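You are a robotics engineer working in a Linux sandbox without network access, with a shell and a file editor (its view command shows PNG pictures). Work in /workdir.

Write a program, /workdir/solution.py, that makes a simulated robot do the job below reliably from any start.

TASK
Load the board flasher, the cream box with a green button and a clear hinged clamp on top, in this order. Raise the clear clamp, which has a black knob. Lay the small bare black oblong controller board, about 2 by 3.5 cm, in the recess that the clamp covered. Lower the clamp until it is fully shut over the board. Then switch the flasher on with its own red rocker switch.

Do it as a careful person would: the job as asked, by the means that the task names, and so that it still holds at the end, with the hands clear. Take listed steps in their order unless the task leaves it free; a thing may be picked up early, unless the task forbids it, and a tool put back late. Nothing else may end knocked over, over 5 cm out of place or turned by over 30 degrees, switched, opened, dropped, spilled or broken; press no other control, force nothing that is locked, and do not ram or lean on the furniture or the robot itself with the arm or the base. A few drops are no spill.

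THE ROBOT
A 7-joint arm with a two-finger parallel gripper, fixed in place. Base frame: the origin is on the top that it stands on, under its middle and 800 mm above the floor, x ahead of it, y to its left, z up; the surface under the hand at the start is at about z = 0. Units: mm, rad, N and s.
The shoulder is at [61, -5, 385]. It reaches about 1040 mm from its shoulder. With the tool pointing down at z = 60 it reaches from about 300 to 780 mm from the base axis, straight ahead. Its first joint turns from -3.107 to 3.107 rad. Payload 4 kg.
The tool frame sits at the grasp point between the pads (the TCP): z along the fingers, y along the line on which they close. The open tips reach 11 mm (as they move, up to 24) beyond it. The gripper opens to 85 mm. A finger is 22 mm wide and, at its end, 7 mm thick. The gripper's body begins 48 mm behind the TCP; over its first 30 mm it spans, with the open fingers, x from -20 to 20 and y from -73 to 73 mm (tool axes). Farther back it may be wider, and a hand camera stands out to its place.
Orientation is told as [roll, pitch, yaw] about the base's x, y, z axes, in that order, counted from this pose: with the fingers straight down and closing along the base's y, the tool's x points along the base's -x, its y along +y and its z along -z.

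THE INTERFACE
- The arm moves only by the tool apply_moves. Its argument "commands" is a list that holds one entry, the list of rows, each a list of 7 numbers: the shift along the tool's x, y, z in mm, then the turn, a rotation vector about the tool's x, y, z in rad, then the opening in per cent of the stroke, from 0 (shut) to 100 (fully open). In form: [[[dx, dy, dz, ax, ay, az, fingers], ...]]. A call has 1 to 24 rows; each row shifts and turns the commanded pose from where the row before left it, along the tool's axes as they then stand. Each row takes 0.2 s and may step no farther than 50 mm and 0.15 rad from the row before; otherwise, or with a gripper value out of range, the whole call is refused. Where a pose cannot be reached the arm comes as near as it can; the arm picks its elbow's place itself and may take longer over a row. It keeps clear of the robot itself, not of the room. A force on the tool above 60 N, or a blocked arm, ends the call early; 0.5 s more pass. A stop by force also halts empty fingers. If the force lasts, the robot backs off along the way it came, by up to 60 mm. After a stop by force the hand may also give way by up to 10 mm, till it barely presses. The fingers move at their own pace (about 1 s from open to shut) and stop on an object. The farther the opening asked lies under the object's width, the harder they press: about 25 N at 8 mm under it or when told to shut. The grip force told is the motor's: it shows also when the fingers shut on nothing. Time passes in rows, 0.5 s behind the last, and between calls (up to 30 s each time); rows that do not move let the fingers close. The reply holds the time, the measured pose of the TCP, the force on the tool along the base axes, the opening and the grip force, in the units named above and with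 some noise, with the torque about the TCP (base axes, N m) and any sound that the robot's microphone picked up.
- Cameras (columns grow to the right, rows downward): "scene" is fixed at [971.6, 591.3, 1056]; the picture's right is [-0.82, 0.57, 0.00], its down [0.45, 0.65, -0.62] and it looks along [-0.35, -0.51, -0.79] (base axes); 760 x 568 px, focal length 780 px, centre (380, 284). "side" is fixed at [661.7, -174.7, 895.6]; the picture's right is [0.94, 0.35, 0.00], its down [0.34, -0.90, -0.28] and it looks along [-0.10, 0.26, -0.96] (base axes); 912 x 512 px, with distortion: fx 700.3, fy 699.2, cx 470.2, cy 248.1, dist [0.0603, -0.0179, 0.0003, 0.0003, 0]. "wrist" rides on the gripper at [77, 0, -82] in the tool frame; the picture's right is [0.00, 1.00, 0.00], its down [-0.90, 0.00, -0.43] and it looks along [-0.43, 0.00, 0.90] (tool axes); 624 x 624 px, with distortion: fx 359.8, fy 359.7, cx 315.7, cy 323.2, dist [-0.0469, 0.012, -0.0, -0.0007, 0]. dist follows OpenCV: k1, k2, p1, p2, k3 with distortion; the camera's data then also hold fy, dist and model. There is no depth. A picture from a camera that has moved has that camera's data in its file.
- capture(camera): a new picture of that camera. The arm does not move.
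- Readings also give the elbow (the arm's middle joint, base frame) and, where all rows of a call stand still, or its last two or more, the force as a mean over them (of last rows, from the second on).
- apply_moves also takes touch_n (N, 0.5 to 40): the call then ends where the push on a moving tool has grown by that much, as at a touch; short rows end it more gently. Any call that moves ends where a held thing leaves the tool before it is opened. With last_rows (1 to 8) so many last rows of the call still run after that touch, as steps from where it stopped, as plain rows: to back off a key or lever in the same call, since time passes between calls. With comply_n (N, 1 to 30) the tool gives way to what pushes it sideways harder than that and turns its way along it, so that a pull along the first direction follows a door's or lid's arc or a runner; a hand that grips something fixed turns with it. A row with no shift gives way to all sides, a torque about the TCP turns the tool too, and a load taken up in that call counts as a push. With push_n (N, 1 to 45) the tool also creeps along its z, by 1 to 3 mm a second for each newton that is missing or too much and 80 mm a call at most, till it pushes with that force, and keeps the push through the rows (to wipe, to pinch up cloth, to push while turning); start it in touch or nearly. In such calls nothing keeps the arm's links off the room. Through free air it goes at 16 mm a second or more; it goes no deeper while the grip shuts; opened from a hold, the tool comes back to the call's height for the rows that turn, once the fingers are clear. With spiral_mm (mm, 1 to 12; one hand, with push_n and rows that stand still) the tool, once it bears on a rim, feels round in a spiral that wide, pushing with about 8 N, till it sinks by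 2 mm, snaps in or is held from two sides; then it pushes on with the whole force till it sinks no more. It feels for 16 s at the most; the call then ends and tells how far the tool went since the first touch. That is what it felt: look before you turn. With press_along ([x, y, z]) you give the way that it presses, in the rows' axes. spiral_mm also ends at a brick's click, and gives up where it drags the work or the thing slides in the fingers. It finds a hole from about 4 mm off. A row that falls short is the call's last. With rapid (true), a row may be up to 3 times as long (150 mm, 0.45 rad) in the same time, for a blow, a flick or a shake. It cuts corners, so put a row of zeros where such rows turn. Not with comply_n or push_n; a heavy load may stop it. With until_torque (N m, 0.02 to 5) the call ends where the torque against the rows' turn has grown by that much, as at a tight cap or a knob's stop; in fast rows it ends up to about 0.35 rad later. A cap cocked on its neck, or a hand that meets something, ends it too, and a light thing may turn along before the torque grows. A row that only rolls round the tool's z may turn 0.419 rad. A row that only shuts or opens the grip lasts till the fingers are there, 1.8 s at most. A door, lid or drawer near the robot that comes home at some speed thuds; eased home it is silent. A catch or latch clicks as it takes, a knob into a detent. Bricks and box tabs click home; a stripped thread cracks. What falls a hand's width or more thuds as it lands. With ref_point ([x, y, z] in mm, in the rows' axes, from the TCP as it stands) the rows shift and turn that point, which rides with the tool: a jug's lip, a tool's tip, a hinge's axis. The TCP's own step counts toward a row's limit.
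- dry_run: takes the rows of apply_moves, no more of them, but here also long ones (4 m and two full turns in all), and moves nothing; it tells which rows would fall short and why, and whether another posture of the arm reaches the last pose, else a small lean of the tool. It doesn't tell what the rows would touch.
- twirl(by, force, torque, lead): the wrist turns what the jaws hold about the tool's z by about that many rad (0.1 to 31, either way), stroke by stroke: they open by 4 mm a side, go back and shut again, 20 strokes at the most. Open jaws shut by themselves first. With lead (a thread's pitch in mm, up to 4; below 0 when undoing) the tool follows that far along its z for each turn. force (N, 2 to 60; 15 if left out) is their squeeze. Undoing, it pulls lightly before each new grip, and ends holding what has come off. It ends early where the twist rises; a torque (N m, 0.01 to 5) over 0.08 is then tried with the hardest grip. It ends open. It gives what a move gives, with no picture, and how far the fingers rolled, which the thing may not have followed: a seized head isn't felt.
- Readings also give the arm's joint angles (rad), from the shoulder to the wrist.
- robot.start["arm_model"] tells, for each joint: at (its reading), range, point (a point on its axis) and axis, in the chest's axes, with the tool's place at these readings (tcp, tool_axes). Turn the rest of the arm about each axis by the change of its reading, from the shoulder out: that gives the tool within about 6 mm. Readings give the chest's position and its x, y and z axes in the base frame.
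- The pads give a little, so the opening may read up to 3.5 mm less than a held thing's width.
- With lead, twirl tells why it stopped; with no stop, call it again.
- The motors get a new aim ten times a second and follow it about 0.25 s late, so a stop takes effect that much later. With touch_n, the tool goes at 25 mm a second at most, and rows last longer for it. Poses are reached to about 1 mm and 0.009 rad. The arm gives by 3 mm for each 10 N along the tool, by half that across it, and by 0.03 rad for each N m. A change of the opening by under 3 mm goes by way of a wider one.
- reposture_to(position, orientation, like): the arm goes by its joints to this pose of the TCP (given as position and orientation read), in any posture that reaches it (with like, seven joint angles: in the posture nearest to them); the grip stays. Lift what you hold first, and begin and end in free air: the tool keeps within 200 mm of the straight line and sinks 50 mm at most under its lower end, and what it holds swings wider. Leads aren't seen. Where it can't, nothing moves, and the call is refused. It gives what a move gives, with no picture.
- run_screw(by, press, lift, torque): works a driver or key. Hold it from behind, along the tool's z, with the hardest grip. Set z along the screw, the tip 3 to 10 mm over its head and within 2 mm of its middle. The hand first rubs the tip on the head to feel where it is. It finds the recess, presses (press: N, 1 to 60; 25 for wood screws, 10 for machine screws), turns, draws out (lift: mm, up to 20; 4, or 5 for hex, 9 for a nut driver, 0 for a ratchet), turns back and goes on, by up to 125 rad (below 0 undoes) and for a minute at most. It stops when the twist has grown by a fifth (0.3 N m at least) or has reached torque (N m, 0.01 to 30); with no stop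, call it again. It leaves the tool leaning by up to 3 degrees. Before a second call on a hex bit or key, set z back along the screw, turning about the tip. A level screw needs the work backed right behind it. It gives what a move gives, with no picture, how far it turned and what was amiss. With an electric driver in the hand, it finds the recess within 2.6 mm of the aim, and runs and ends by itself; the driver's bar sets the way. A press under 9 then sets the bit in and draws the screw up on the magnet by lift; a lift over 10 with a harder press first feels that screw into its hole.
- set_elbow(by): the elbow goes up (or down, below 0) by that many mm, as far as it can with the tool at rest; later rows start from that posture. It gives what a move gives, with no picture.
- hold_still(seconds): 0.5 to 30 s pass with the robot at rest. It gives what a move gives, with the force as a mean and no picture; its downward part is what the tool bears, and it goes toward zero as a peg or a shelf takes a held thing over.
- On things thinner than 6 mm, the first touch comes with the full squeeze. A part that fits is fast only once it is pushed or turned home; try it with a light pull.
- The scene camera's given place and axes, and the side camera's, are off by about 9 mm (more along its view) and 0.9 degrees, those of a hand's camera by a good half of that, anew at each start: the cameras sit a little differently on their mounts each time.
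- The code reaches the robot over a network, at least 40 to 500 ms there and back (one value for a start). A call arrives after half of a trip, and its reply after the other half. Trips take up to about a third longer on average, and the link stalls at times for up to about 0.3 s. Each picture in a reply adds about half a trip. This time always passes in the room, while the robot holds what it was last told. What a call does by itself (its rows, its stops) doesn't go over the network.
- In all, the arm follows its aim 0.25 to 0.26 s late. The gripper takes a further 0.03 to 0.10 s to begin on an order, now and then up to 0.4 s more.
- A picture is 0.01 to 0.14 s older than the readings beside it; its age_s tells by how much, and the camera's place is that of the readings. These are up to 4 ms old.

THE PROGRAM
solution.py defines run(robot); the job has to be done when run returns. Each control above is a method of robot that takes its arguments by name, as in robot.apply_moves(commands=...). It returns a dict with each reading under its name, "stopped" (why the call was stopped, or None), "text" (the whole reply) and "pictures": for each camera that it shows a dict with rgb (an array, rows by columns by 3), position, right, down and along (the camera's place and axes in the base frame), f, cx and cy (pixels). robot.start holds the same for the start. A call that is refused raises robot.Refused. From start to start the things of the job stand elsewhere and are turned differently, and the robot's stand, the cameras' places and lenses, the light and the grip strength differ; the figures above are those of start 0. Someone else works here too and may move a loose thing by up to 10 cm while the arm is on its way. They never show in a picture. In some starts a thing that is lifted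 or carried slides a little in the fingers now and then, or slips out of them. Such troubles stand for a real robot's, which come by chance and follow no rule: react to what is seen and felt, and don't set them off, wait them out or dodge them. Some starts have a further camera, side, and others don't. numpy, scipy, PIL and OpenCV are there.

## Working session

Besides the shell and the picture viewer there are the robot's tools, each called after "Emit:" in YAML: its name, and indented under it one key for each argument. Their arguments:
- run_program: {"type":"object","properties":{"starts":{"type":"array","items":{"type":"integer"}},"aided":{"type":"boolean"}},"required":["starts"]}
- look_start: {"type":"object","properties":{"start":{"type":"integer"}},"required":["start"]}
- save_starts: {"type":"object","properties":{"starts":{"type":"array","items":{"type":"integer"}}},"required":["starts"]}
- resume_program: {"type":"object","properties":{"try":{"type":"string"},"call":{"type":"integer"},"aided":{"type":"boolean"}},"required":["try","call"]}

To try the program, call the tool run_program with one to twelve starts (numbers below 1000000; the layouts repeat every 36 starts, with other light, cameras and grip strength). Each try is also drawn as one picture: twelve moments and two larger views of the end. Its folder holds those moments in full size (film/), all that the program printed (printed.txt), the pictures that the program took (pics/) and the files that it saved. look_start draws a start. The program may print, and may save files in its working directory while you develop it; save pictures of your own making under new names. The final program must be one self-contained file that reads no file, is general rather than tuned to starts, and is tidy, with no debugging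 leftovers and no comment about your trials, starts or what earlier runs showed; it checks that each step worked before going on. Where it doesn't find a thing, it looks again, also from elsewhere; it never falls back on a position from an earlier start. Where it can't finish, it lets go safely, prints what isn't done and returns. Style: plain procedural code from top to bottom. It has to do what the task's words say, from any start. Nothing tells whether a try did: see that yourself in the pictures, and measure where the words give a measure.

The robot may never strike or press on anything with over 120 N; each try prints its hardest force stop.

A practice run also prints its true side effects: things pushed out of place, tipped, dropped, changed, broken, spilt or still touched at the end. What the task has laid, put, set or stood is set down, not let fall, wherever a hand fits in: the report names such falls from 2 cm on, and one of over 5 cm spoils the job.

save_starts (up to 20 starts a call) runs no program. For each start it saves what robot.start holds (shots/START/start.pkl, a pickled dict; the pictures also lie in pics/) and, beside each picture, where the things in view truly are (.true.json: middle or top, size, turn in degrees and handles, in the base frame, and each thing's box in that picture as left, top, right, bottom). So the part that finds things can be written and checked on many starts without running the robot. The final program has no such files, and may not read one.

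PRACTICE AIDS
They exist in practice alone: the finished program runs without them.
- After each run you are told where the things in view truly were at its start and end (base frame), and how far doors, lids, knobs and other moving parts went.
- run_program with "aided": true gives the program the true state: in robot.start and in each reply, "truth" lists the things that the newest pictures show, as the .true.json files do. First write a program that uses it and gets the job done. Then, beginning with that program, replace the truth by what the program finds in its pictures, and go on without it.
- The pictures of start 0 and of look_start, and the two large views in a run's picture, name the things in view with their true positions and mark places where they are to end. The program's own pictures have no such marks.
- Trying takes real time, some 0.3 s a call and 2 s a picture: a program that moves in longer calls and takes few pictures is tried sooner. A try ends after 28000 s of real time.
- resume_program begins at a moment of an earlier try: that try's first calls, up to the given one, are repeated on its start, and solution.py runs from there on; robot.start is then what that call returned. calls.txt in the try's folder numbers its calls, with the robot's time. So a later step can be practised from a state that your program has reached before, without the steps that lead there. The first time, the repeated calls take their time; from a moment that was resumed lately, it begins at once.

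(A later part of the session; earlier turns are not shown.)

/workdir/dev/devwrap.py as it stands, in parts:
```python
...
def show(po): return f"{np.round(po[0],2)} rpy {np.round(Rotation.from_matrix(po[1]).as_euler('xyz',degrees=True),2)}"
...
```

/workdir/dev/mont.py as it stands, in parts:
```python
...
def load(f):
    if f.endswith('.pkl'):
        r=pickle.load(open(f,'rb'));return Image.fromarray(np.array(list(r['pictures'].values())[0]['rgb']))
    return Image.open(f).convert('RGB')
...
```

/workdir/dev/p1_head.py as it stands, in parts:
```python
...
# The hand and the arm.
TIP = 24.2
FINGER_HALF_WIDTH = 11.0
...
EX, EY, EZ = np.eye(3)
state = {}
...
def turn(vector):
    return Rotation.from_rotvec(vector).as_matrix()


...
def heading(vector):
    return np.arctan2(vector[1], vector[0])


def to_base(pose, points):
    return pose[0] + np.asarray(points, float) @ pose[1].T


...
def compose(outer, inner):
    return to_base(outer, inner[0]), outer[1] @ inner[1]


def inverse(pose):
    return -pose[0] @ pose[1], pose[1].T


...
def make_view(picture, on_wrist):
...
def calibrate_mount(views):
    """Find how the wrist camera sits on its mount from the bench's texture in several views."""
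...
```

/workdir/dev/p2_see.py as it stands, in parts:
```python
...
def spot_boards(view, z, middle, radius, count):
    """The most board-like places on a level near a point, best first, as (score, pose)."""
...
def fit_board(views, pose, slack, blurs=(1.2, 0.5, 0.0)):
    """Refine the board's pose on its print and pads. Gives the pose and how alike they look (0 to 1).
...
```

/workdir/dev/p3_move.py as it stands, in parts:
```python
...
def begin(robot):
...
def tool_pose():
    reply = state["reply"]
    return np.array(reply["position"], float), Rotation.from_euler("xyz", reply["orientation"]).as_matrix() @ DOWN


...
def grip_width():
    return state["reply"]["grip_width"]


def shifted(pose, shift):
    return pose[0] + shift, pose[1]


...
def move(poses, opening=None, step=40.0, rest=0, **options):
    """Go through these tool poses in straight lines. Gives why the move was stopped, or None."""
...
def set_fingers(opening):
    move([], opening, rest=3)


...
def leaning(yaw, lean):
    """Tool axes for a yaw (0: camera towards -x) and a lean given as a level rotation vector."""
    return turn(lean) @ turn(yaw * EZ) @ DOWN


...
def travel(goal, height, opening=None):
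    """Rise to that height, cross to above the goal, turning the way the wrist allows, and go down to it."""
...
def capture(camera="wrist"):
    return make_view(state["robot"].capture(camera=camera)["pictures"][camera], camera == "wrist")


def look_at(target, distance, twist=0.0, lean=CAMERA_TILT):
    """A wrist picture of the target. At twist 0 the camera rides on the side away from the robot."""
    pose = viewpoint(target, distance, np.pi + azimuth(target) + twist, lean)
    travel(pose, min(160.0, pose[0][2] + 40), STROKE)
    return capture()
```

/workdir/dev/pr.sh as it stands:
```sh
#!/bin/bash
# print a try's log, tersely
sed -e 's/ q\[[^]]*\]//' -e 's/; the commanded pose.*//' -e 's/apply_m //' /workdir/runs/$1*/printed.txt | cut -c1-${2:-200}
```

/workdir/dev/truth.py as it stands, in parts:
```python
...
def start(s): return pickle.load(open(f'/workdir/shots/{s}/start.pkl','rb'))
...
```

Emit:
run_program:
  starts: [24]
  aided: true

```text
start 24: the program ran to its end; ended at 123 s after 87 calls; force stops 0; side effects: none; picture: runs/006_start24/film.png
truly, at the start (base frame, mm): flasher clamp middle [725.0, -41.0, 57.0], turned to -0.0 degrees (shut 0.0, open 105.0); controller board middle [502.0, -35.0, 7.0], turned -45.0 degrees; flasher nest top [725.0, -41.0, 45.0], turned 35.0 degrees; flasher switch middle [746.0, -116.0, 25.0], turned to -12.0 degrees (shut -12.0, open 12.0); cable middle [556.0, -25.0, 6.0], turned to 0.0 degrees (shut -55.0, open 55.0); white ribbon cable middle [538.0, -7.0, 6.0], turned -45.0 degrees; cable middle [601.0, 18.0, 6.0], turned to 0.0 degrees (shut -55.0, open 55.0); cable middle [521.0, 10.0, 6.0], turned to -0.0 degrees (shut -55.0, open 55.0); white ribbon cable middle [583.0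, 36.0, 6.0], turned -45.0 degrees; cable middle [503.0, 28.0, 6.0], turned to -0.0 degrees (shut -55.0, open 55.0); cable middle [565.0, 53.0, 6.0], turned to -0.0 degrees (shut -55.0, open 55.0); cable middle [547.0, 70.0, 6.0], turned to -0.0 degrees (shut -55.0, open 55.0); cable middle [641.0, 57.0, 6.0], turned to 0.0 degrees (shut -55.0, open 55.0); cable middle [493.0, 54.0, 5.0], turned to 0.0 degrees (shut -55.0, open 55.0); cable middle [470.0, 36.0, 5.0], turned to 0.0 degrees (shut -55.0, open 55.0); rainbow ribbon cable middle [515.0, 72.0, 5.0], turned -45.0 degrees
truly, at the end (base frame, mm): flasher clamp middle [725.0, -41.0, 57.0], turned to -0.0 degrees (shut 0.0, open 105.0); controller board middle [502.0, -33.0, 7.0], turned -44.0 degrees; flasher nest top [725.0, -41.0, 45.0], turned 35.0 degrees; flasher switch middle [746.0, -116.0, 25.0], turned to -12.0 degrees (shut -12.0, open 12.0); flash button middle [782.0, -27.0, 47.0], slid to -0.0 (shut 0.0, open 3.0); board flasher middle [745.0, -34.0, 31.0], turned 35.0 degrees; cable middle [641.0, 56.0, 6.0], turned to 0.0 degrees (shut -55.0, open 55.0); board flasher cord middle [893.0, 87.0, 14.0]; white ribbon cable middle [624.0, 75.0, 6.0], turned -45.0 degrees; cable middle [601.0, 18.0, 6.0], turned to 0.0 degrees (shut -55.0, open 55.0); bag of audio jacks middle [682.0, 139.0, 8.0], turned -45.0 degrees; trackball middle [820.0, -198.0, 21.0], turned -45.0 degrees; keycap puller middle [686.0, -185.0, 8.0], turned -37.0 degrees; ball rest ring middle [820.0, -198.0, 4.0], turned -45.0 degrees; white ribbon cable middle [583.0, 35.0, 6.0], turned -45.0 degrees; cable middle [607.0, 92.0, 6.0], turned to -0.0 degrees (shut -55.0, open 55.0)
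truly, parts that move: flasher clamp turns from 0 (shut) to 105 (open) degrees: -0 at the start, -0 to -0 on the way, -0 at the end; flasher switch turns from -12 (shut) to 12 (open) degrees: -12 at the start, -12 to -12 on the way, -12 at the end; cable turns from -55 (shut) to 55 (open) degrees: 0 at the start, 0 to 0 on the way, 0 at the end; cable turns from -55 (shut) to 55 (open) degrees: 0 at the start, 0 to 0 on the way, 0 at the end; cable turns from -55 (shut) to 55 (open) degrees: -0 at the start, -0 to -0 on the way, -0 at the end; cable turns from -55 (shut) to 55 (open) degrees: -0 at the start, -0 to -0 on the way, -0 at the end; cable turns from -55 (shut) to 55 (open) degrees: -0 at the start, -0 to -0 on the way, -0 at the end; cable turns from -55 (shut) to 55 (open) degrees: -0 at the start, -0 to -0 on the way, -0 at the end
t107.7 [769.9, -16.3, 98.9] [-0.08, 0.058, 2.201] F[0.0, -0.5, 0.3] w26.1 0.1 q[ 0.06  1.21  0.27  0.8  -0.3   1.07 -0.78] 
   #71 apply_m t108.6 [769.9, -16.3, 98.9] [-0.08, 0.058, 2.201] F[0.4, 0.9, 0.1] w26.1 0.1 q[ 0.06  1.21  0.27  0.8  -0.3   1.07 -0.78] 
   #72 apply_m t109.5 [769.9, -16.4, 98.9] [-0.08, 0.058, 2.201] F[0.4, 0.3, -1.0] w26.1 0.1 q[ 0.06  1.21  0.27  0.8  -0.3   1.07 -0.78] 
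   #73 apply_m t110.3 [770.4, -15.9, 99.2] [-0.082, 0.057, 2.201] F[0.9, -1.1, -0.3] w26.1 0.1 q[ 0.06  1.21  0.27  0.79 -0.3   1.07 -0.78] 
ramp
   #74 apply_m t111.2 [770.3, -15.5, 98.7] [-0.08, 0.058, 2.201] F[0.2, -0.5, -0.2] w26.1 0.1 q[ 0.06  1.21  0.27  0.79 -0.3   1.07 -0.78] 
   #75 apply_m t112.1 [770.3, -15.5, 98.8] [-0.08, 0.058, 2.201] F[0.3, 0.0, 0.8] w26.1 0.1 q[ 0.06  1.21  0.27  0.79 -0.3   1.07 -0.78] 
   #76 apply_m t112.9 [770.9, -15.8, 98.5] [-0.08, 0.058, 2.201] F[-1.2, 0.3, -0.9] w26.1 0.0 q[ 0.06  1.21  0.28  0.79 -0.3   1.07 -0.78] 
   #77 apply_m t113.8 [771.1, -15.4, 98.9] [-0.08, 0.058, 2.201] F[0.5, -0.1, -0.5] w26.1 0.1 q[ 0.06  1.21  0.27  0.79 -0.3   1.07 -0.78] 
   #78 apply_m t114.7 [771.1, -15.4, 98.8] [-0.08, 0.058, 2.201] F[-0.6, 0.1, 0.0] w26.1 0.0 q[ 0.06  1.21  0.27  0.79 -0.3   1.07 -0.78] 
   #79 apply_m t115.5 [771.8, -16.0, 98.8] [-0.08, 0.058, 2.201] F[0.0, -0.1, -0.6] w26.1 0.1 q[ 0.06  1.22  0.28  0.78 -0.3   1.08 -0.78] 
   #80 apply_m t116.4 [772.0, -15.8, 98.9] [-0.08, 0.058, 2.201] F[0.3, 0.6, 0.6] w26.1 0.1 q[ 0.06  1.22  0.28  0.78 -0.3   1.08 -0.78] 
   #81 apply_m t117.2 [772.0, -15.8, 99.0] [-0.08, 0.058, 2.201] F[0.0, -0.3, 0.0] w26.1 0.0 q[ 0.06  1.22  0.28  0.78 -0.3   1.08 -0.78] 
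   #82 apply_m t118.1 [772.0, -15.8, 98.9] [-0.08, 0.058, 2.201] F[0.1, -0.4, 0.4] w26.1 0.0 q[ 0.06  1.22  0.28  0.78 -0.3   1.08 -0.78] 
   #83 apply_m t119.0 [772.0, -15.8, 98.9] [-0.08, 0.058, 2.201] F[-0.1, -0.4, -0.4] w26.1 0.1 q[ 0.06  1.22  0.28  0.78 -0.3   1.08 -0.78] 
   #84 apply_m t119.8 [772.0, -15.8, 98.9] [-0.08, 0.058, 2.201] F[-1.3, 0.0, 0.2] w26.1 0.1 q[ 0.06  1.22  0.28  0.78 -0.3   1.08 -0.78] 
   #85 apply_m t120.7 [773.4, -15.4, 98.6] [-0.08, 0.058, 2.201] F[-0.3, -0.9, -0.5] w26.1 0.0 q[ 0.06  1.22  0.28  0.77 -0.3   1.08 -0.79] 
   #86 apply_m t121.6 [773.5, -15.3, 98.9] [-0.08, 0.058, 2.201] F[-0.7, 0.8, -0.6] w26.1 0.0 q[ 0.06  1.22  0.28  0.77 -0.3   1.08 -0.79] 
   #87 apply_m t122.5 [773.5, -15.3, 98.8] [-0.08, 0.058, 2.201] F[-0.2, 0.0, 0.7] w26.1 0.0 q[ 0.06  1.22  0.28  0.77 -0.3   1.08 -0.79]
```

```bash
cd /workdir/dev; ./pr.sh 006 150 | head -52; python3 - <<'E'
import pickle,glob
log,m=pickle.load(open(glob.glob('../runs/006*/log.pkl')[0],'rb'))
for n,k,a,r in log[-45:]:print(n,r['position'],[round(x*573) for x in r['joint angles']])
E
```

```text
   #1 t3.7 [501.5, -36.2, 66.7] [0.002, -0.002, 0.787] F[-0.4, -0.2, -0.7] w26.3 0.1 
   #2 capture ('clamp', -0.0) ('board', -45.0, 0, [502.0, -35.0, 7.0], [5.0, 9.0]) ('nest', [725.0, -41.0, 45.0], 35.0) ('switch', -12.0)
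BD [500.92 -35.43   6.87] rpy [  0.01   0.91 -44.82] 0.9156309725784143
goal [500.9  -35.41  29.47] rpy [-180.      0.   -134.82]
   #3 t5.7 [501.2, -35.4, 48.9] [0.002, -0.002, 0.787] F[0.8, 0.4, 0.9] w26.3 0.1 
   #4 t6.8 [501.2, -34.9, 31.0] [0.002, -0.002, 0.787] F[-0.3, -0.7, -0.1] w26.3 0.1 
   #5 t8.9 [501.4, -35.1, 28.4] [0.0, -0.002, 0.787] F[-0.1, -1.6, 0.3] w26.3 0.0 stopped in row 7: the force on the tool changed by as much as was as
   #6 t10.3 [501.4, -35.1, 28.4] [0.002, -0.002, 0.787] F[-0.15, -0.02, 0.15] w26.3 0.2 
   #7 t12.0 [501.4, -35.2, 28.4] [0.0, -0.004, 0.789] F[0.26, 1.54, 2.4] w25.8 0.1 
   #8 t13.6 [501.4, -35.3, 28.4] [0.0, -0.004, 0.789] F[0.27, 2.29, 2.71] w25.8 0.1 
   #9 t15.3 [501.4, -35.5, 28.3] [0.002, -0.004, 0.789] F[0.08, 2.33, 4.73] w26.4 0.0 
   #10 t16.9 [501.4, -35.5, 28.3] [0.0, -0.004, 0.789] F[-0.1, 2.27, 4.54] w26.4 0.0 
   #11 t18.6 [501.4, -35.6, 28.3] [0.0, -0.003, 0.787] F[-0.01, 2.01, 4.85] w26.4 0.0 
   #12 t20.5 [500.9, -36.5, 29.9] [-0.002, -0.003, 0.787] F[-0.41, 0.37, 6.6] w0.0 15.0 
expect [-0.7   0.79 23.03] rpy [179.84  -1.02 -90.09]
   #13 capture ('clamp', -0.0) ('board', -45.0, 0, [502.0, -35.0, 7.0], [5.0, 9.0]) ('nest', [725.0, -41.0, 45.0], 35.0) ('switch', -12.0)
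   #14 t21.9 [500.6, -36.8, 37.8] [0.0, -0.003, 0.789] F[-0.1, -0.6, 0.0] w0.0 20.4 stopped in row 3: the held thing left the tool
   #15 capture ('clamp', -0.0) ('board', -45.0, 0, [502.0, -35.0, 7.0], [5.0, 9.0]) ('nest', [725.0, -41.0, 45.0], 35.0) ('switch', -12.0)
inhand [-0.68  0.85 23.03] rpy [-179.62   -0.56  -90.3 ] 0.0363369150207109
   #16 t24.4 [501.2, -35.6, 30.2] [0.0, -0.004, 0.787] F[-0.7, -0.2, 3.7] w0.0 15.0 
   #17 t26.1 [501.1, -34.9, 29.1] [0.002, -0.005, 0.789] F[0.18, -0.03, 3.34] w26.2 0.8 
   #18 t27.1 [501.1, -35.5, 55.8] [-0.002, -0.004, 0.789] F[0.5, 0.5, -0.1] w26.2 0.1 
   #19 capture ('clamp', -0.0) ('board', -45.0, 0, [500.0, -31.0, 7.0], [5.0, 9.0]) ('nest', [725.0, -41.0, 45.0], 35.0) ('switch', -12.0)
BD [500.82 -35.31   6.92] rpy [  1.24   3.72 -44.71] 0.03621935149001121
goal [503.45 -32.5   31.23] rpy [-180.     11.46 -134.71]
   #20 t29.2 [502.3, -32.1, 51.0] [0.001, -0.199, 0.791] F[-0.1, 1.0, -0.8] w26.2 0.1 
   #21 t30.3 [502.3, -31.7, 33.3] [0.003, -0.201, 0.791] F[-0.1, 0.7, 0.5] w26.2 0.0 
   #22 t32.2 [503.1, -33.0, 30.5] [0.003, -0.201, 0.791] F[-0.3, 0.2, -0.1] w26.2 0.1 stopped in row 6: the force on the tool changed by as much as wa
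   #23 t33.7 [502.1, -32.4, 30.5] [0.003, -0.201, 0.791] F[-0.29, -0.02, -0.04] w26.2 0.0 
   #24 t35.4 [502.2, -32.5, 30.9] [0.003, -0.201, 0.791] F[-0.11, 0.04, 0.97] w17.6 25.2 
expect [ 7.7  -1.06 22.9 ] rpy [169.7   -3.47 -89.22]
   #25 capture ('clamp', -0.0) ('board', -44.0, 0, [502.0, -33.0, 7.0], [5.0, 9.0]) ('nest', [725.0, -41.0, 45.0], 35.0) ('switch', -12.0)
   #26 t36.9 [502.3, -32.5, 50.7] [0.003, -0.201, 0.791] F[-0.2, 0.5, 0.0] w17.6 25.1 
   #27 capture ('clamp', -0.0) ('board', -44.0, 0, [502.0, -33.0, 27.0], [24.0, 29.0]) ('nest', [725.0, -41.0, 45.0], 35.0) ('switch', -12.0)
inhand [ 7.31  0.51 22.56] rpy [167.59  -0.6  -90.14] 0.8304137629271363
   #28 t40.0 [502.3, -32.5, 31.9] [0.003, -0.201, 0.789] F[-0.3, 0.0, 0.5] w17.6 24.1 
   #29 t41.4 [502.3, -32.4, 32.1] [0.003, -0.201, 0.791] F[0.14, 0.05, -0.28] w25.9 0.0 
   #30 t42.5 [502.0, -31.3, 60.1] [0.003, -0.201, 0.789] F[0.2, -0.3, -0.3] w25.9 0.0 
   #31 capture ('clamp', -0.0) ('board', -44.0, 0, [502.0, -33.0, 7.0], [5.0, 9.0]) ('nest', [725.0, -41.0, 45.0], 35.0) ('switch', -12.0)
BD [500.28 -34.59   6.96] rpy [ -9.37   3.68 -44.8 ] 0.6219162971900678
goal [499.14 -35.6   31.76] rpy [ 180.    -17.19 -134.8 ]
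   #32 t45.0 [499.4, -34.6, 52.2] [-0.005, 0.298, 0.785] F[0.0, -0.2, 0.6] w25.9 0.1 
   #33 t46.1 [498.5, -34.7, 35.2] [-0.004, 0.3, 0.787] F[0.0, 0.5, 0.3] w25.9 0.0 
   #34 t48.0 [499.6, -35.2, 30.9] [-0.004, 0.298, 0.787] F[0.6, 0.6, -0.8] w25.9 0.0 stopped in row 6: the force on the tool changed by as much as was
   #35 t49.5 [499.6, -35.2, 30.9] [-0.004, 0.298, 0.787] F[0.06, -0.01, 0.45] w25.9 0.0 
   #36 t51.1 [499.7, -35.1, 31.3] [-0.004, 0.298, 0.787] F[-0.15, 0.37, 1.01] w17.7 24.5 
expect [-7.88  0.04 23.04] rpy [-172.26   -3.71  -91.18]
   #37 capture ('clamp', -0.0) ('board', -44.0, 0, [502.0, -33.0, 7.0], [5.0, 9.0]) ('nest', [725.0, -41.0, 45.0], 35.0) ('switch', -12.0)
   #38 t52.7 [498.7, -34.3, 50.8] [-0.004, 0.298, 0.787] F[-0.4, 0.2, -0.4] w17.7 24.8 
   #39 capture ('clamp', -0.0) ('board', -44.0, 0, [501.0, -32.0, 27.0], [24.0, 29.0]) ('nest', [725.0, -41.0, 45.0], 35.0) ('switch', -12.0)
inhand [-7.94  0.13 23.04] rpy [177.15  -3.33 -90.63] 0.3994923944657264
   #40 t55.4 [499.1, -35.1, 32.3] [-0.004, 0.298, 0.787] F[-0.3, -0.1, -0.8] w17.7 24.8 
43 [768.9, -19.8, 99.1] [40, 693, 169, 456, -177, 615, -446]
44 [769.4, -20.0, 98.7] [40, 694, 169, 454, -177, 615, -446]
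45 [768.4, -20.0, 99.0] [40, 692, 169, 459, -176, 613, -446]
46 [768.9, -20.2, 98.8] [39, 692, 168, 457, -176, 613, -446]
47 [769.3, -20.4, 98.8] [39, 693, 168, 455, -175, 615, -446]
48 [769.2, -20.4, 98.3] [39, 693, 167, 456, -175, 614, -446]
49 [769.7, -19.9, 99.7] [38, 693, 166, 453, -175, 617, -446]
50 [769.4, -19.4, 99.2] [38, 691, 165, 458, -176, 611, -449]
51 [769.8, -19.1, 99.3] [38, 692, 165, 456, -175, 613, -449]
52 [770.2, -20.5, 99.3] [35, 693, 162, 453, -174, 615, -444]
53 [769.1, -20.1, 98.1] [37, 693, 164, 455, -172, 614, -448]
54 [769.4, -20.7, 99.5] [37, 691, 163, 458, -172, 612, -447]
55 [769.8, -20.4, 99.2] [36, 692, 162, 457, -172, 611, -449]
56 [770.0, -19.8, 98.5] [36, 696, 162, 449, -170, 619, -449]
57 [770.6, -19.1, 99.7] [35, 692, 159, 454, -171, 613, -447]
58 [770.7, -19.8, 97.6] [35, 694, 159, 454, -171, 612, -449]
59 [771.3, -18.9, 98.8] [34, 694, 157, 451, -170, 614, -447]
60 [771.1, -19.0, 98.6] [34, 694, 157, 452, -170, 614, -447]
61 [771.1, -19.0, 98.7] [34, 694, 157, 452, -170, 614, -447]
62 [771.1, -18.9, 98.6] [34, 694, 157, 452, -170, 614, -447]
63 [771.1, -19.0, 98.6] [34, 694, 157, 452, -170, 614, -447]
64 [770.5, -17.7, 98.7] [35, 693, 157, 454, -170, 612, -448]
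65 [770.4, -17.9, 98.6] [35, 693, 157, 454, -170, 612, -448]
66 [770.4, -17.9, 98.6] [35, 693, 157, 454, -170, 612, -448]
67 [770.4, -17.8, 98.6] [35, 693, 157, 454, -170, 612, -448]
68 [769.9, -16.1, 98.9] [37, 692, 157, 457, -170, 611, -448]
69 [769.9, -16.3, 99.0] [37, 692, 157, 456, -170, 611, -448]
70 [769.9, -16.3, 98.9] [37, 692, 157, 456, -170, 611, -448]
71 [769.9, -16.3, 98.9] [37, 692, 157, 456, -170, 611, -448]
72 [769.9, -16.4, 98.9] [37, 692, 157, 456, -170, 611, -448]
73 [770.4, -15.9, 99.2] [37, 692, 157, 455, -170, 612, -449]
74 [770.3, -15.5, 98.7] [37, 693, 157, 455, -170, 612, -449]
75 [770.3, -15.5, 98.8] [37, 693, 157, 455, -170, 612, -449]
76 [770.9, -15.8, 98.5] [37, 694, 158, 451, -170, 615, -450]
77 [771.1, -15.4, 98.9] [37, 694, 157, 452, -170, 614, -450]
78 [771.1, -15.4, 98.8] [37, 694, 157, 452, -170, 614, -450]
79 [771.8, -16.0, 98.8] [36, 696, 158, 448, -170, 617, -450]
80 [772.0, -15.8, 98.9] [36, 696, 158, 448, -170, 616, -450]
81 [772.0, -15.8, 99.0] [36, 696, 158, 448, -170, 616, -450]
82 [772.0, -15.8, 98.9] [36, 696, 158, 448, -170, 616, -450]
83 [772.0, -15.8, 98.9] [36, 696, 158, 448, -170, 616, -450]
84 [772.0, -15.8, 98.9] [36, 696, 158, 448, -170, 616, -450]
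85 [773.4, -15.4, 98.6] [36, 698, 158, 442, -170, 619, -452]
86 [773.5, -15.3, 98.9] [36, 698, 158, 442, -170, 619, -451]
87 [773.5, -15.3, 98.8] [36, 698, 158, 442, -170, 619, -451]
```

```bash
cd /workdir/dev; sed -i 's/^TIP = 24.2/TIP = 23.2/' p1_head.py; cat > x2.py <<'E'
def run(robot):
    begin(robot)
    sc,bd=spot_boards(make_view(robot.start['pictures']['scene'],False),7,np.array([500,0,0]),200,1)[0]
    vs=[look_at(bd[0],*a) for a in ((220,1.3,.15),(300,0,.2),(220,-1.3,.15))]
    print(calibrate_mount(vs),state['mount'][:3],state['mount'][3:]*57.3)
    bd=spot_boards(vs[1],7,bd[0],60,1)[0][1]
    ax=bd[1]@leaning(np.pi/2,np.zeros(3))
    travel((bd[0]+[0,0,70],ax),150,26)
    for pitch,shut in ((0,0),(0,12),(0,0),(.05,0),(.05,12),(-.05,0),(-.1,0),(.1,0),(.2,12),(-.2,0),(-.35,0),(.35,0)):
        v=capture();bd=spot_boards(v,7,bd[0],45,1)[0][1];bd,q=fit_board([v],bd,(3,.3));print('=====',pitch,shut,'BD',show(bd),q)
        ax=turn(heading(bd[1][:,0])*EZ)@turn(-pitch*EX)@leaning(np.pi/2,np.zeros(3))
        k=np.clip(pitch/.2,-1,1)
        g=(to_base(bd,[0,0,-1.6])-ax@[-8*k,0,TIP]+EZ*abs(np.sin(pitch))*(11-8*abs(k)),ax)
        move([shifted(g,20*EZ)]);move([shifted(g,4*EZ)],rest=1)
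        move([shifted(state['command'],-8*EZ)],step=1,touch_n=4);print('touch dz',tool_pose()[0][2]-g[0][2])
        set_fingers(shut);inhand=compose(inverse(tool_pose()),bd);print('expect',show(inhand),'w',grip_width())
        c=state['command']
        move([shifted(c,20*EZ)],step=10,rest=1)
        if grip_width()>15:
            v=capture();b2,q=fit_board([v],compose(tool_pose(),(inhand[0]*[1,0,1],inhand[1])),(3,.3),(.6,0));inhand=compose(inverse(tool_pose()),b2);print('inhand',show(inhand),q)
            move([shifted(c,1.5*EZ)],step=5,rest=1)
        set_fingers(26);move([shifted(c,45*EZ)],rest=1)
E
cat p1_head.py p2_see.py p3_move.py x2.py devwrap.py > ../solution.py
```

```text
(no output)
```

Emit:
run_program:
  starts: [26]

```text
start 26: the program ran to its end; ended at 192 s after 114 calls; force stops 0; side effects: none; picture: runs/007_start26/film.png
truly, at the start (base frame, mm): flasher clamp middle [803.0, -3.0, 57.0], turned to -0.0 degrees (shut 0.0, open 105.0); controller board middle [502.0, -35.0, 7.0], turned -45.0 degrees; flasher nest top [802.0, -3.0, 45.0], turned -90.0 degrees; flasher switch middle [729.0, 22.0, 25.0], turned to -12.0 degrees (shut -12.0, open 12.0); sensor box lid middle [558.0, 165.0, 18.0], turned to 160.1 degrees (shut 0.0, open 182.0); wrapped holder board middle [487.0, 211.0, 7.0], turned -45.0 degrees; sensor lens middle [514.0, 153.0, 12.0], turned -51.0 degrees; sensor chip middle [498.0, 140.0, 12.0], turned -50.0 degrees; desk mat middle [477.0, 194.0, 3.0], turned -45.0 degrees; round sensor board middle [524.0, 123.0, 11.0], turned -51.0 degrees; sensor box middle [516.0, 131.0, 9.0], turned -51.0 degrees; bag of rubber pads middle [426.0, 164.0, 7.0], turned -45.0 degrees; bag of screws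 middle [545.0, 276.0, 9.0], turned -45.0 degrees; controller box lid middle [477.0, 100.0, 8.0], turned to 180.3 degrees (shut 0.0, open 182.0); flattened mat sleeve middle [413.0, 154.0, 0.0], turned -45.0 degrees; bag of thumb boards middle [591.0, 234.0, 7.0], turned -45.0 degrees
truly, at the end (base frame, mm): flasher clamp middle [803.0, -3.0, 57.0], turned to -0.0 degrees (shut 0.0, open 105.0); controller board middle [520.0, -48.0, 7.0], turned -45.0 degrees; flasher nest top [802.0, -3.0, 45.0], turned -90.0 degrees; flasher switch middle [729.0, 22.0, 25.0], turned to -12.0 degrees (shut -12.0, open 12.0); cable middle [557.0, -26.0, 6.0], turned to 0.0 degrees (shut -55.0, open 55.0); white ribbon cable middle [540.0, -8.0, 6.0], turned -45.0 degrees; cable middle [523.0, 9.0, 6.0], turned to -0.0 degrees (shut -55.0, open 55.0); cable middle [505.0, 27.0, 6.0], turned to -0.0 degrees (shut -55.0, open 55.0); cable middle [449.0, 17.0, 5.0], turned to 0.0 degrees (shut -55.0, open 55.0); cable middle [471.0, 35.0, 5.0], turned to 0.0 degrees (shut -55.0, open 55.0); white ribbon cable middle [583.0, 35.0, 6.0], turned -45.0 degrees; cable middle [602.0, 18.0, 6.0], turned to 0.0 degrees (shut -55.0, open 55.0); cable middle [493.0, 54.0, 5.0], turned to 0.0 degrees (shut -55.0, open 55.0); wrapped base plate middle [416.0, -76.0, 9.0], turned -45.0 degrees; cable middle [566.0, 52.0, 6.0], turned to -0.0 degrees (shut -55.0, open 55.0); rainbow ribbon cable middle [516.0, 72.0, 5.0], turned -45.0 degrees
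truly, parts that move: flasher clamp turns from 0 (shut) to 105 (open) degrees: -0 at the start, -0 to -0 on the way, -0 at the end; flasher switch turns from -12 (shut) to 12 (open) degrees: -12 at the start, -12 to -12 on the way, -12 at the end; sensor box lid turns from 0 (shut) to 182 (open) degrees: 160.1 at the start, 160.1 to 160.1 on the way, 160.1 at the end; controller box lid turns from 0 (shut) to 182 (open) degrees: 180.3 at the start, 180.3 to 180.3 on the way, 180.3 at the end; cable turns from -55 (shut) to 55 (open) degrees: -0 at the start, -0.2 to -0 on the way, -0 at the end; cable turns from -55 (shut) to 55 (open) degrees: -0 at the start, -0 to 0.2 on the way, 0 at the end; cable turns from -55 (shut) to 55 (open) degrees: 0 at the start, 0 to 0 on the way, 0 at the end; cable turns from -55 (shut) to 55 (open) degrees: 0 at the start, 0 to 0 on the way, 0 at the end
0.9] w17.9 38.4 q[-0.44  0.96 -0.17  1.98 -1.26  0.19 -0.74] 
expect [ 7.97 -0.32 22.58] rpy [160.69  -0.07 -90.14] w 17.9
   #100 apply_m t170.3 [519.6, -47.2, 50.8] [0.0, -0.351, 0.81] F[-0.9, 0.3, 0.7] w17.9 37.8 q[-0.38  0.91 -0.1   2.   -1.21  0.26 -0.83] 
   #101 capture taken
inhand [ 7.96 -0.74 22.57] rpy [161.01  -0.72 -90.11] 0.7569591520417329
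   #102 apply_m t173.2 [519.7, -48.1, 32.7] [0.0, -0.351, 0.81] F[-0.5, 0.5, 0.6] w17.4 37.8 q[-0.44  0.96 -0.17  1.98 -1.26  0.19 -0.74] 
   #103 apply_m t174.8 [519.6, -48.0, 32.6] [0.0, -0.351, 0.81] F[-0.05, -0.19, 0.25] w26.1 0.2 q[-0.44  0.96 -0.17  1.98 -1.26  0.19 -0.74] 
   #104 apply_m t176.2 [520.1, -47.8, 76.5] [0.0, -0.351, 0.81] F[0.0, 0.0, -0.6] w26.1 0.1 q[-0.32  0.84 -0.01  2.   -1.14  0.34 -0.93] 
   #105 capture taken
===== 0.35 0 BD [520.32 -48.66   7.1 ] rpy [  0.86   0.75 -44.63] 0.9057232094592672
   #106 apply_m t179.8 [521.3, -48.1, 51.7] [-0.005, 0.345, 0.789] F[0.1, 0.2, -0.6] w26.1 0.1 q[ 0.5   1.17  0.81  1.55 -0.61  0.96 -1.91] 
   #107 apply_m t181.1 [520.9, -48.7, 35.2] [0.0, 0.347, 0.791] F[-1.0, 0.6, -0.4] w26.1 0.1 q[ 0.49  1.2   0.8   1.54 -0.62  0.95 -1.91] 
   #108 apply_m t183.4 [520.9, -48.2, 31.0] [0.0, 0.347, 0.791] F[-0.7, 0.4, -0.3] w26.1 0.4 q[ 0.48  1.21  0.79  1.53 -0.62  0.94 -1.91] stopped in row 8: the force on the tool changed by as much as was asked; the commanded pose now lies on the row's line, as far along as the tool got stopped in row 8: the force on the tool changed by as much as was asked; the commanded pose now lies on the row's line, as far along as the tool got
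touch dz -0.06689573561301643
   #109 apply_m t185.2 [520.7, -49.3, 31.3] [0.0, 0.347, 0.791] F[-0.02, 0.14, 1.44] w17.5 38.0 q[ 0.48  1.21  0.79  1.54 -0.62  0.94 -1.91] 
expect [-8.4   0.72 22.69] rpy [-159.26   -0.69  -90.3 ] w 17.5
   #110 apply_m t186.6 [520.7, -49.3, 50.3] [-0.002, 0.347, 0.791] F[-0.2, 0.7, -1.2] w17.5 37.4 q[ 0.49  1.18  0.81  1.54 -0.6   0.97 -1.91] 
   #111 capture taken
inhand [-8.46 -0.25 22.64] rpy [-155.03   -3.08  -89.87] 0.32033120797841386
   #112 apply_m t189.2 [520.7, -48.1, 32.4] [0.0, 0.347, 0.791] F[0.2, -0.6, 0.5] w17.5 37.4 q[ 0.49  1.21  0.79  1.54 -0.62  0.94 -1.91] 
   #113 apply_m t190.8 [520.7, -48.1, 32.5] [0.0, 0.347, 0.791] F[-0.07, -0.06, 0.01] w25.9 0.1 q[ 0.49  1.21  0.79  1.54 -0.62  0.94 -1.91] 
   #114 apply_m t192.2 [520.7, -48.5, 75.4] [-0.002, 0.347, 0.791] F[-0.6, 0.3, -0.7] w25.9 0.0 q[ 0.5   1.13  0.83  1.55 -0.58  1.   -1.92]
```

```bash
cd /workdir/dev; ./pr.sh 007 120 | grep -v '^   #'
```

```text
True [ 2.14 -0.54 -7.23] [0.02 0.13 0.25]
===== 0 0 BD [503.64 -35.52   7.06] rpy [  0.96   0.14 -45.16] 0.89754409208171
touch dz -0.0620846985080874
expect [ 0.9   0.73 23.24] rpy [-179.04   -0.14  -89.86] w 8.8
===== 0 12 BD [507.09 -33.68   6.97] rpy [  1.6    0.83 -45.33] 0.9012251524448173
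touch dz -0.06792547620234757
expect [ 1.25  0.01 23.33] rpy [-178.35   -0.83  -90.15] w 11.6
===== 0 0 BD [507.27 -34.73   7.09] rpy [  2.03   0.95 -45.28] 0.909367970706931
touch dz 0.10902587597702507
expect [-0.    0.21 23.41] rpy [-178.37   -0.95  -90.25] w 9.0
===== 0.05 0 BD [509.68 -33.35   7.11] rpy [  5.1    0.53 -45.94] 0.9222246259168039
touch dz -0.23642253963903315
expect [-1.92  0.05 22.23] rpy [-172.2    -0.55  -89.57] w 18.0
inhand [-1.87 -0.34 22.23] rpy [-171.05   -0.8   -90.91] 0.41613809698737525
===== 0.05 12 BD [510.04 -34.68   7.24] rpy [  4.81   0.46 -46.05] 0.8730664859207643
touch dz -0.06375983830047716
expect [-1.82  0.07 22.3 ] rpy [-172.1    -0.61  -90.38] w 17.9
inhand [-1.88 -1.05 22.06] rpy [-171.45   -0.63  -90.06] 0.8230339273347167
===== -0.05 0 BD [510.36 -35.26   7.11] rpy [  4.35   0.53 -46.58] 0.9272237535057283
touch dz -0.030611246272169268
expect [ 2.31  0.43 24.21] rpy [-178.57   -0.28  -89.73] w 8.8
===== -0.1 0 BD [511.46 -35.46   7.02] rpy [  4.51   1.09 -46.89] 0.9138387365161138
touch dz -0.20962004524228206
expect [ 4.96  0.39 26.51] rpy [178.61  -1.22 -90.08] w 0.0
===== 0.1 0 BD [510.61 -37.18   7.04] rpy [  1.62   0.79 -47.27] 0.9063074233657349
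touch dz -0.2183536385307363
expect [-3.55 -0.37 23.74] rpy [-173.     -0.79  -90.01] w 0.1
===== 0.2 12 BD [512.56 -40.93   7.05] rpy [  1.42   0.22 -51.25] 0.9064054888019516
touch dz -0.07777131227614476
expect [-7.72 -0.01 22.57] rpy [-167.29   -0.22  -90.  ] w 17.5
inhand [-7.84 -0.29 22.56] rpy [-164.84    0.74  -90.25] 0.400615687674291
===== -0.2 0 BD [513.3  -42.46   7.04] rpy [  2.71   0.77 -50.87] 0.8895935447290134
touch dz -0.062078197382327005
expect [ 6.92  0.6  22.75] rpy [171.53  -0.91 -90.07] w 16.8
===== -0.35 0 BD [520.14 -47.6    7.26] rpy [  0.86   0.01 -43.43] 0.9085473647721358
touch dz -0.42612787287989917
expect [ 7.97 -0.32 22.58] rpy [160.69  -0.07 -90.14] w 17.9
inhand [ 7.96 -0.74 22.57] rpy [161.01  -0.72 -90.11] 0.7569591520417329
===== 0.35 0 BD [520.32 -48.66   7.1 ] rpy [  0.86   0.75 -44.63] 0.9057232094592672
touch dz -0.06689573561301643
expect [-8.4   0.72 22.69] rpy [-159.26   -0.69  -90.3 ] w 17.5
inhand [-8.46 -0.25 22.64] rpy [-155.03   -3.08  -89.87] 0.32033120797841386
```

```bash
cd /workdir; ls; ls dev; cat dev/p1_head.py
```

```text
dev
pics
runs
shots
solution.py
start0
devwrap.py
kin.py
lib0.py
lib1.py
m0.png
m1.png
m2.png
m21.npy
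mont.py
p1_head.py
p2_see.py
p3_move.py
pr.sh
t1.py
t2.py
t3.py
t4.py
t5.py
t6.py
truth.py
vis0.py
x1.py
x2.py
z.png
z2.png
"""Load the board flasher: raise the clamp, seat the controller board, shut the clamp, switch on.

Lengths are in mm. A pose is a pair (position, rotation matrix) in the base frame.
Flasher frame: the origin is on the bench under the middle of the recess, Y points to the hinge, Z up.
Board frame: the origin is in the middle of its printed face, Y points to the USB socket, Z out of the face.
"""
import itertools

import cv2
import numpy as np
from scipy.ndimage import gaussian_filter, map_coordinates
from scipy.optimize import least_squares
from scipy.spatial.transform import Rotation

# The flasher, in its own frame.
TOP_Z = 45.3
RIM_Z = 48.3
BUTTON = np.array([55.0, -20.0, 50.0])
HINGE = np.array([0.0, 42.0, 56.3])
KNOB_FROM_HINGE = np.array([0.0, -71.0, 15.0])
KNOB_RADIUS = 7.0
CLAMP_OPEN = np.radians(103)

# The board.
BOARD_WIDTH = 17.8
BOARD_LENGTH = 33.0
BOARD_THICKNESS = 1.6

# The hand and the arm.
TIP = 23.2
FINGER_HALF_WIDTH = 11.0
STROKE = 85.0
CAMERA_IN_TOOL = np.array([77.0, 0.0, -82.0])
CAMERA_TILT = 0.445
DOWN = np.diag([-1.0, 1.0, -1.0])
EX, EY, EZ = np.eye(3)

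state = {}


class Unfinished(Exception):
    """A step that could not be done."""


# ---------------------------------------------------------------- geometry

def turn(vector):
    return Rotation.from_rotvec(vector).as_matrix()


def turn_vector(matrix):
    return Rotation.from_matrix(matrix).as_rotvec()


def wrap(angle):
    return (angle + np.pi) % (2 * np.pi) - np.pi


def heading(vector):
    return np.arctan2(vector[1], vector[0])


def to_base(pose, points):
    return pose[0] + np.asarray(points, float) @ pose[1].T


def to_local(pose, points):
    return (np.asarray(points, float) - pose[0]) @ pose[1]


def compose(outer, inner):
    return to_base(outer, inner[0]), outer[1] @ inner[1]


def inverse(pose):
    return -pose[0] @ pose[1], pose[1].T


def grid(xs, ys, z):
    x, y = np.meshgrid(xs, ys)
    return np.stack([x, y, np.full(x.shape, float(z))], axis=-1)


def knob_point(angle):
    """The middle of the knob in the flasher's frame, with the clamp raised by that angle."""
    return HINGE + turn(-angle * EX) @ KNOB_FROM_HINGE


# ---------------------------------------------------------------- cameras

def make_view(picture, on_wrist):
    rgb = np.ascontiguousarray(picture["rgb"], dtype=np.uint8)
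    axes = np.array([picture["right"], picture["down"], picture["along"]], float).T
    return {
        "rgb": rgb,
        "grey": cv2.cvtColor(rgb, cv2.COLOR_RGB2GRAY).astype(np.float32),
        "white": rgb.min(axis=2).astype(np.float32),
        "pose": (np.array(picture["position"], float), Rotation.from_matrix(axes).as_matrix()),
        "focal": np.array([picture["f"], picture.get("fy", picture["f"])], float),
        "centre": np.array([picture["cx"], picture["cy"]], float) - 0.5,
        "dist": np.array(picture.get("dist", np.zeros(5)), float),
        "on_wrist": on_wrist,
    }


def camera_pose(view, mount=None):
    """The camera's pose, corrected for the way the wrist camera sits on its mount."""
    if not view["on_wrist"]:
        return view["pose"]
    mount = state["mount"] if mount is None else mount
    return compose(view["pose"], (mount[:3], turn(mount[3:])))


def project(view, points):
    local = to_local(camera_pose(view), points)
    flat = np.clip(local[..., :2] / np.maximum(local[..., 2:], 1.0), -1.5, 1.5)
    x, y = flat[..., 0], flat[..., 1]
    k1, k2, p1, p2, k3 = view["dist"]
    r2 = x * x + y * y
    gain = 1 + r2 * (k1 + r2 * (k2 + r2 * k3))
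    bent = np.stack([x * gain + 2 * p1 * x * y + p2 * (r2 + 2 * x * x),
                     y * gain + p1 * (r2 + 2 * y * y) + 2 * p2 * x * y], axis=-1)
    return bent * view["focal"] + view["centre"]


def sight_lines(view, pixels):
    """Unit vectors through these pixels, in the camera's axes."""
    bent = (np.asarray(pixels, float).reshape(-1, 1, 2) - view["centre"]) / view["focal"]
    flat = cv2.undistortPoints(bent, np.eye(3), view["dist"]).reshape(-1, 2)
    lines = np.c_[flat, np.ones(len(flat))]
    return lines / np.linalg.norm(lines, axis=1, keepdims=True)


def on_level(view, pixels, z):
    origin, axes = camera_pose(view)
    lines = sight_lines(view, pixels) @ axes.T
    return origin + lines * ((z - origin[2]) / np.minimum(lines[:, 2:], -0.05))


def in_picture(view, pixels):
    height, width = view["grey"].shape
    return np.all((pixels > 1) & (pixels < [width - 2, height - 2]), axis=-1)


def sample(image, pixels):
    return map_coordinates(image, [pixels[..., 1], pixels[..., 0]], order=1, mode="nearest")


def pixel_size(view, point):
    return np.linalg.norm(camera_pose(view)[0] - point) / view["focal"][0]


def ray_gaps(pair, mount):
    """For matched features of two views: by how many pixels the rays miss, and at what height they meet."""
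    view_a, view_b, lines_a, lines_b = pair
    (origin_a, axes_a), (origin_b, axes_b) = camera_pose(view_a, mount), camera_pose(view_b, mount)
    a, b, base = lines_a @ axes_a.T, lines_b @ axes_b.T, origin_b - origin_a
    normal = np.cross(a, b)
    sine = np.linalg.norm(normal, axis=1) + 1e-9
    normal /= sine[:, None]
    range_a = np.sum(np.cross(base, b) * normal, axis=1) / sine
    range_b = np.sum(np.cross(base, a) * normal, axis=1) / sine
    return normal @ base / np.hypot(range_a, range_b) * view_a["focal"][0], origin_a[2] + a[:, 2] * range_a


def calibrate_mount(views):
    """Find how the wrist camera sits on its mount from the bench's texture in several views."""
    sift = cv2.SIFT_create(2000, contrastThreshold=0.015, enable_precise_upscale=True)
    for view in views:
        if "features" not in view:
            points, descriptors = sift.detectAndCompute(view["grey"].astype(np.uint8), None)
            view["features"] = sight_lines(view, [p.pt for p in points]), descriptors
    pairs = []
    for view_a, view_b in itertools.combinations(views, 2):
        (lines_a, marks_a), (lines_b, marks_b) = view_a["features"], view_b["features"]
        matches = [(m.queryIdx, m.trainIdx) for m, runner_up in cv2.BFMatcher().knnMatch(marks_a, marks_b, k=2)
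                   if m.distance < 0.75 * runner_up.distance]
        if len(matches) < 20:
            continue
        a, b = np.array(matches).T
        gaps, heights = ray_gaps((view_a, view_b, lines_a[a], lines_b[b]), state["mount"])
        likely = np.flatnonzero((np.abs(gaps) < 30) & (np.abs(heights - 20) < 80))
        if len(likely) >= 20:
            likely = likely[::len(likely) // 250 + 1]
            pairs.append((view_a, view_b, lines_a[a[likely]], lines_b[b[likely]]))
    if len(pairs) < 3:
        return False
    mount = state["mount"]
    for tolerance in (5.0, 1.0, 0.3):
        fit = least_squares(lambda m: np.concatenate([ray_gaps(pair, m)[0] for pair in pairs]), mount,
                            loss="cauchy", f_scale=tolerance, x_scale=[1, 1, 1, 0.003, 0.003, 0.003])
        mount = fit.x
    if np.median(np.abs(fit.fun)) > 0.6:
        return False
    state["mount"] = mount
    return True
```

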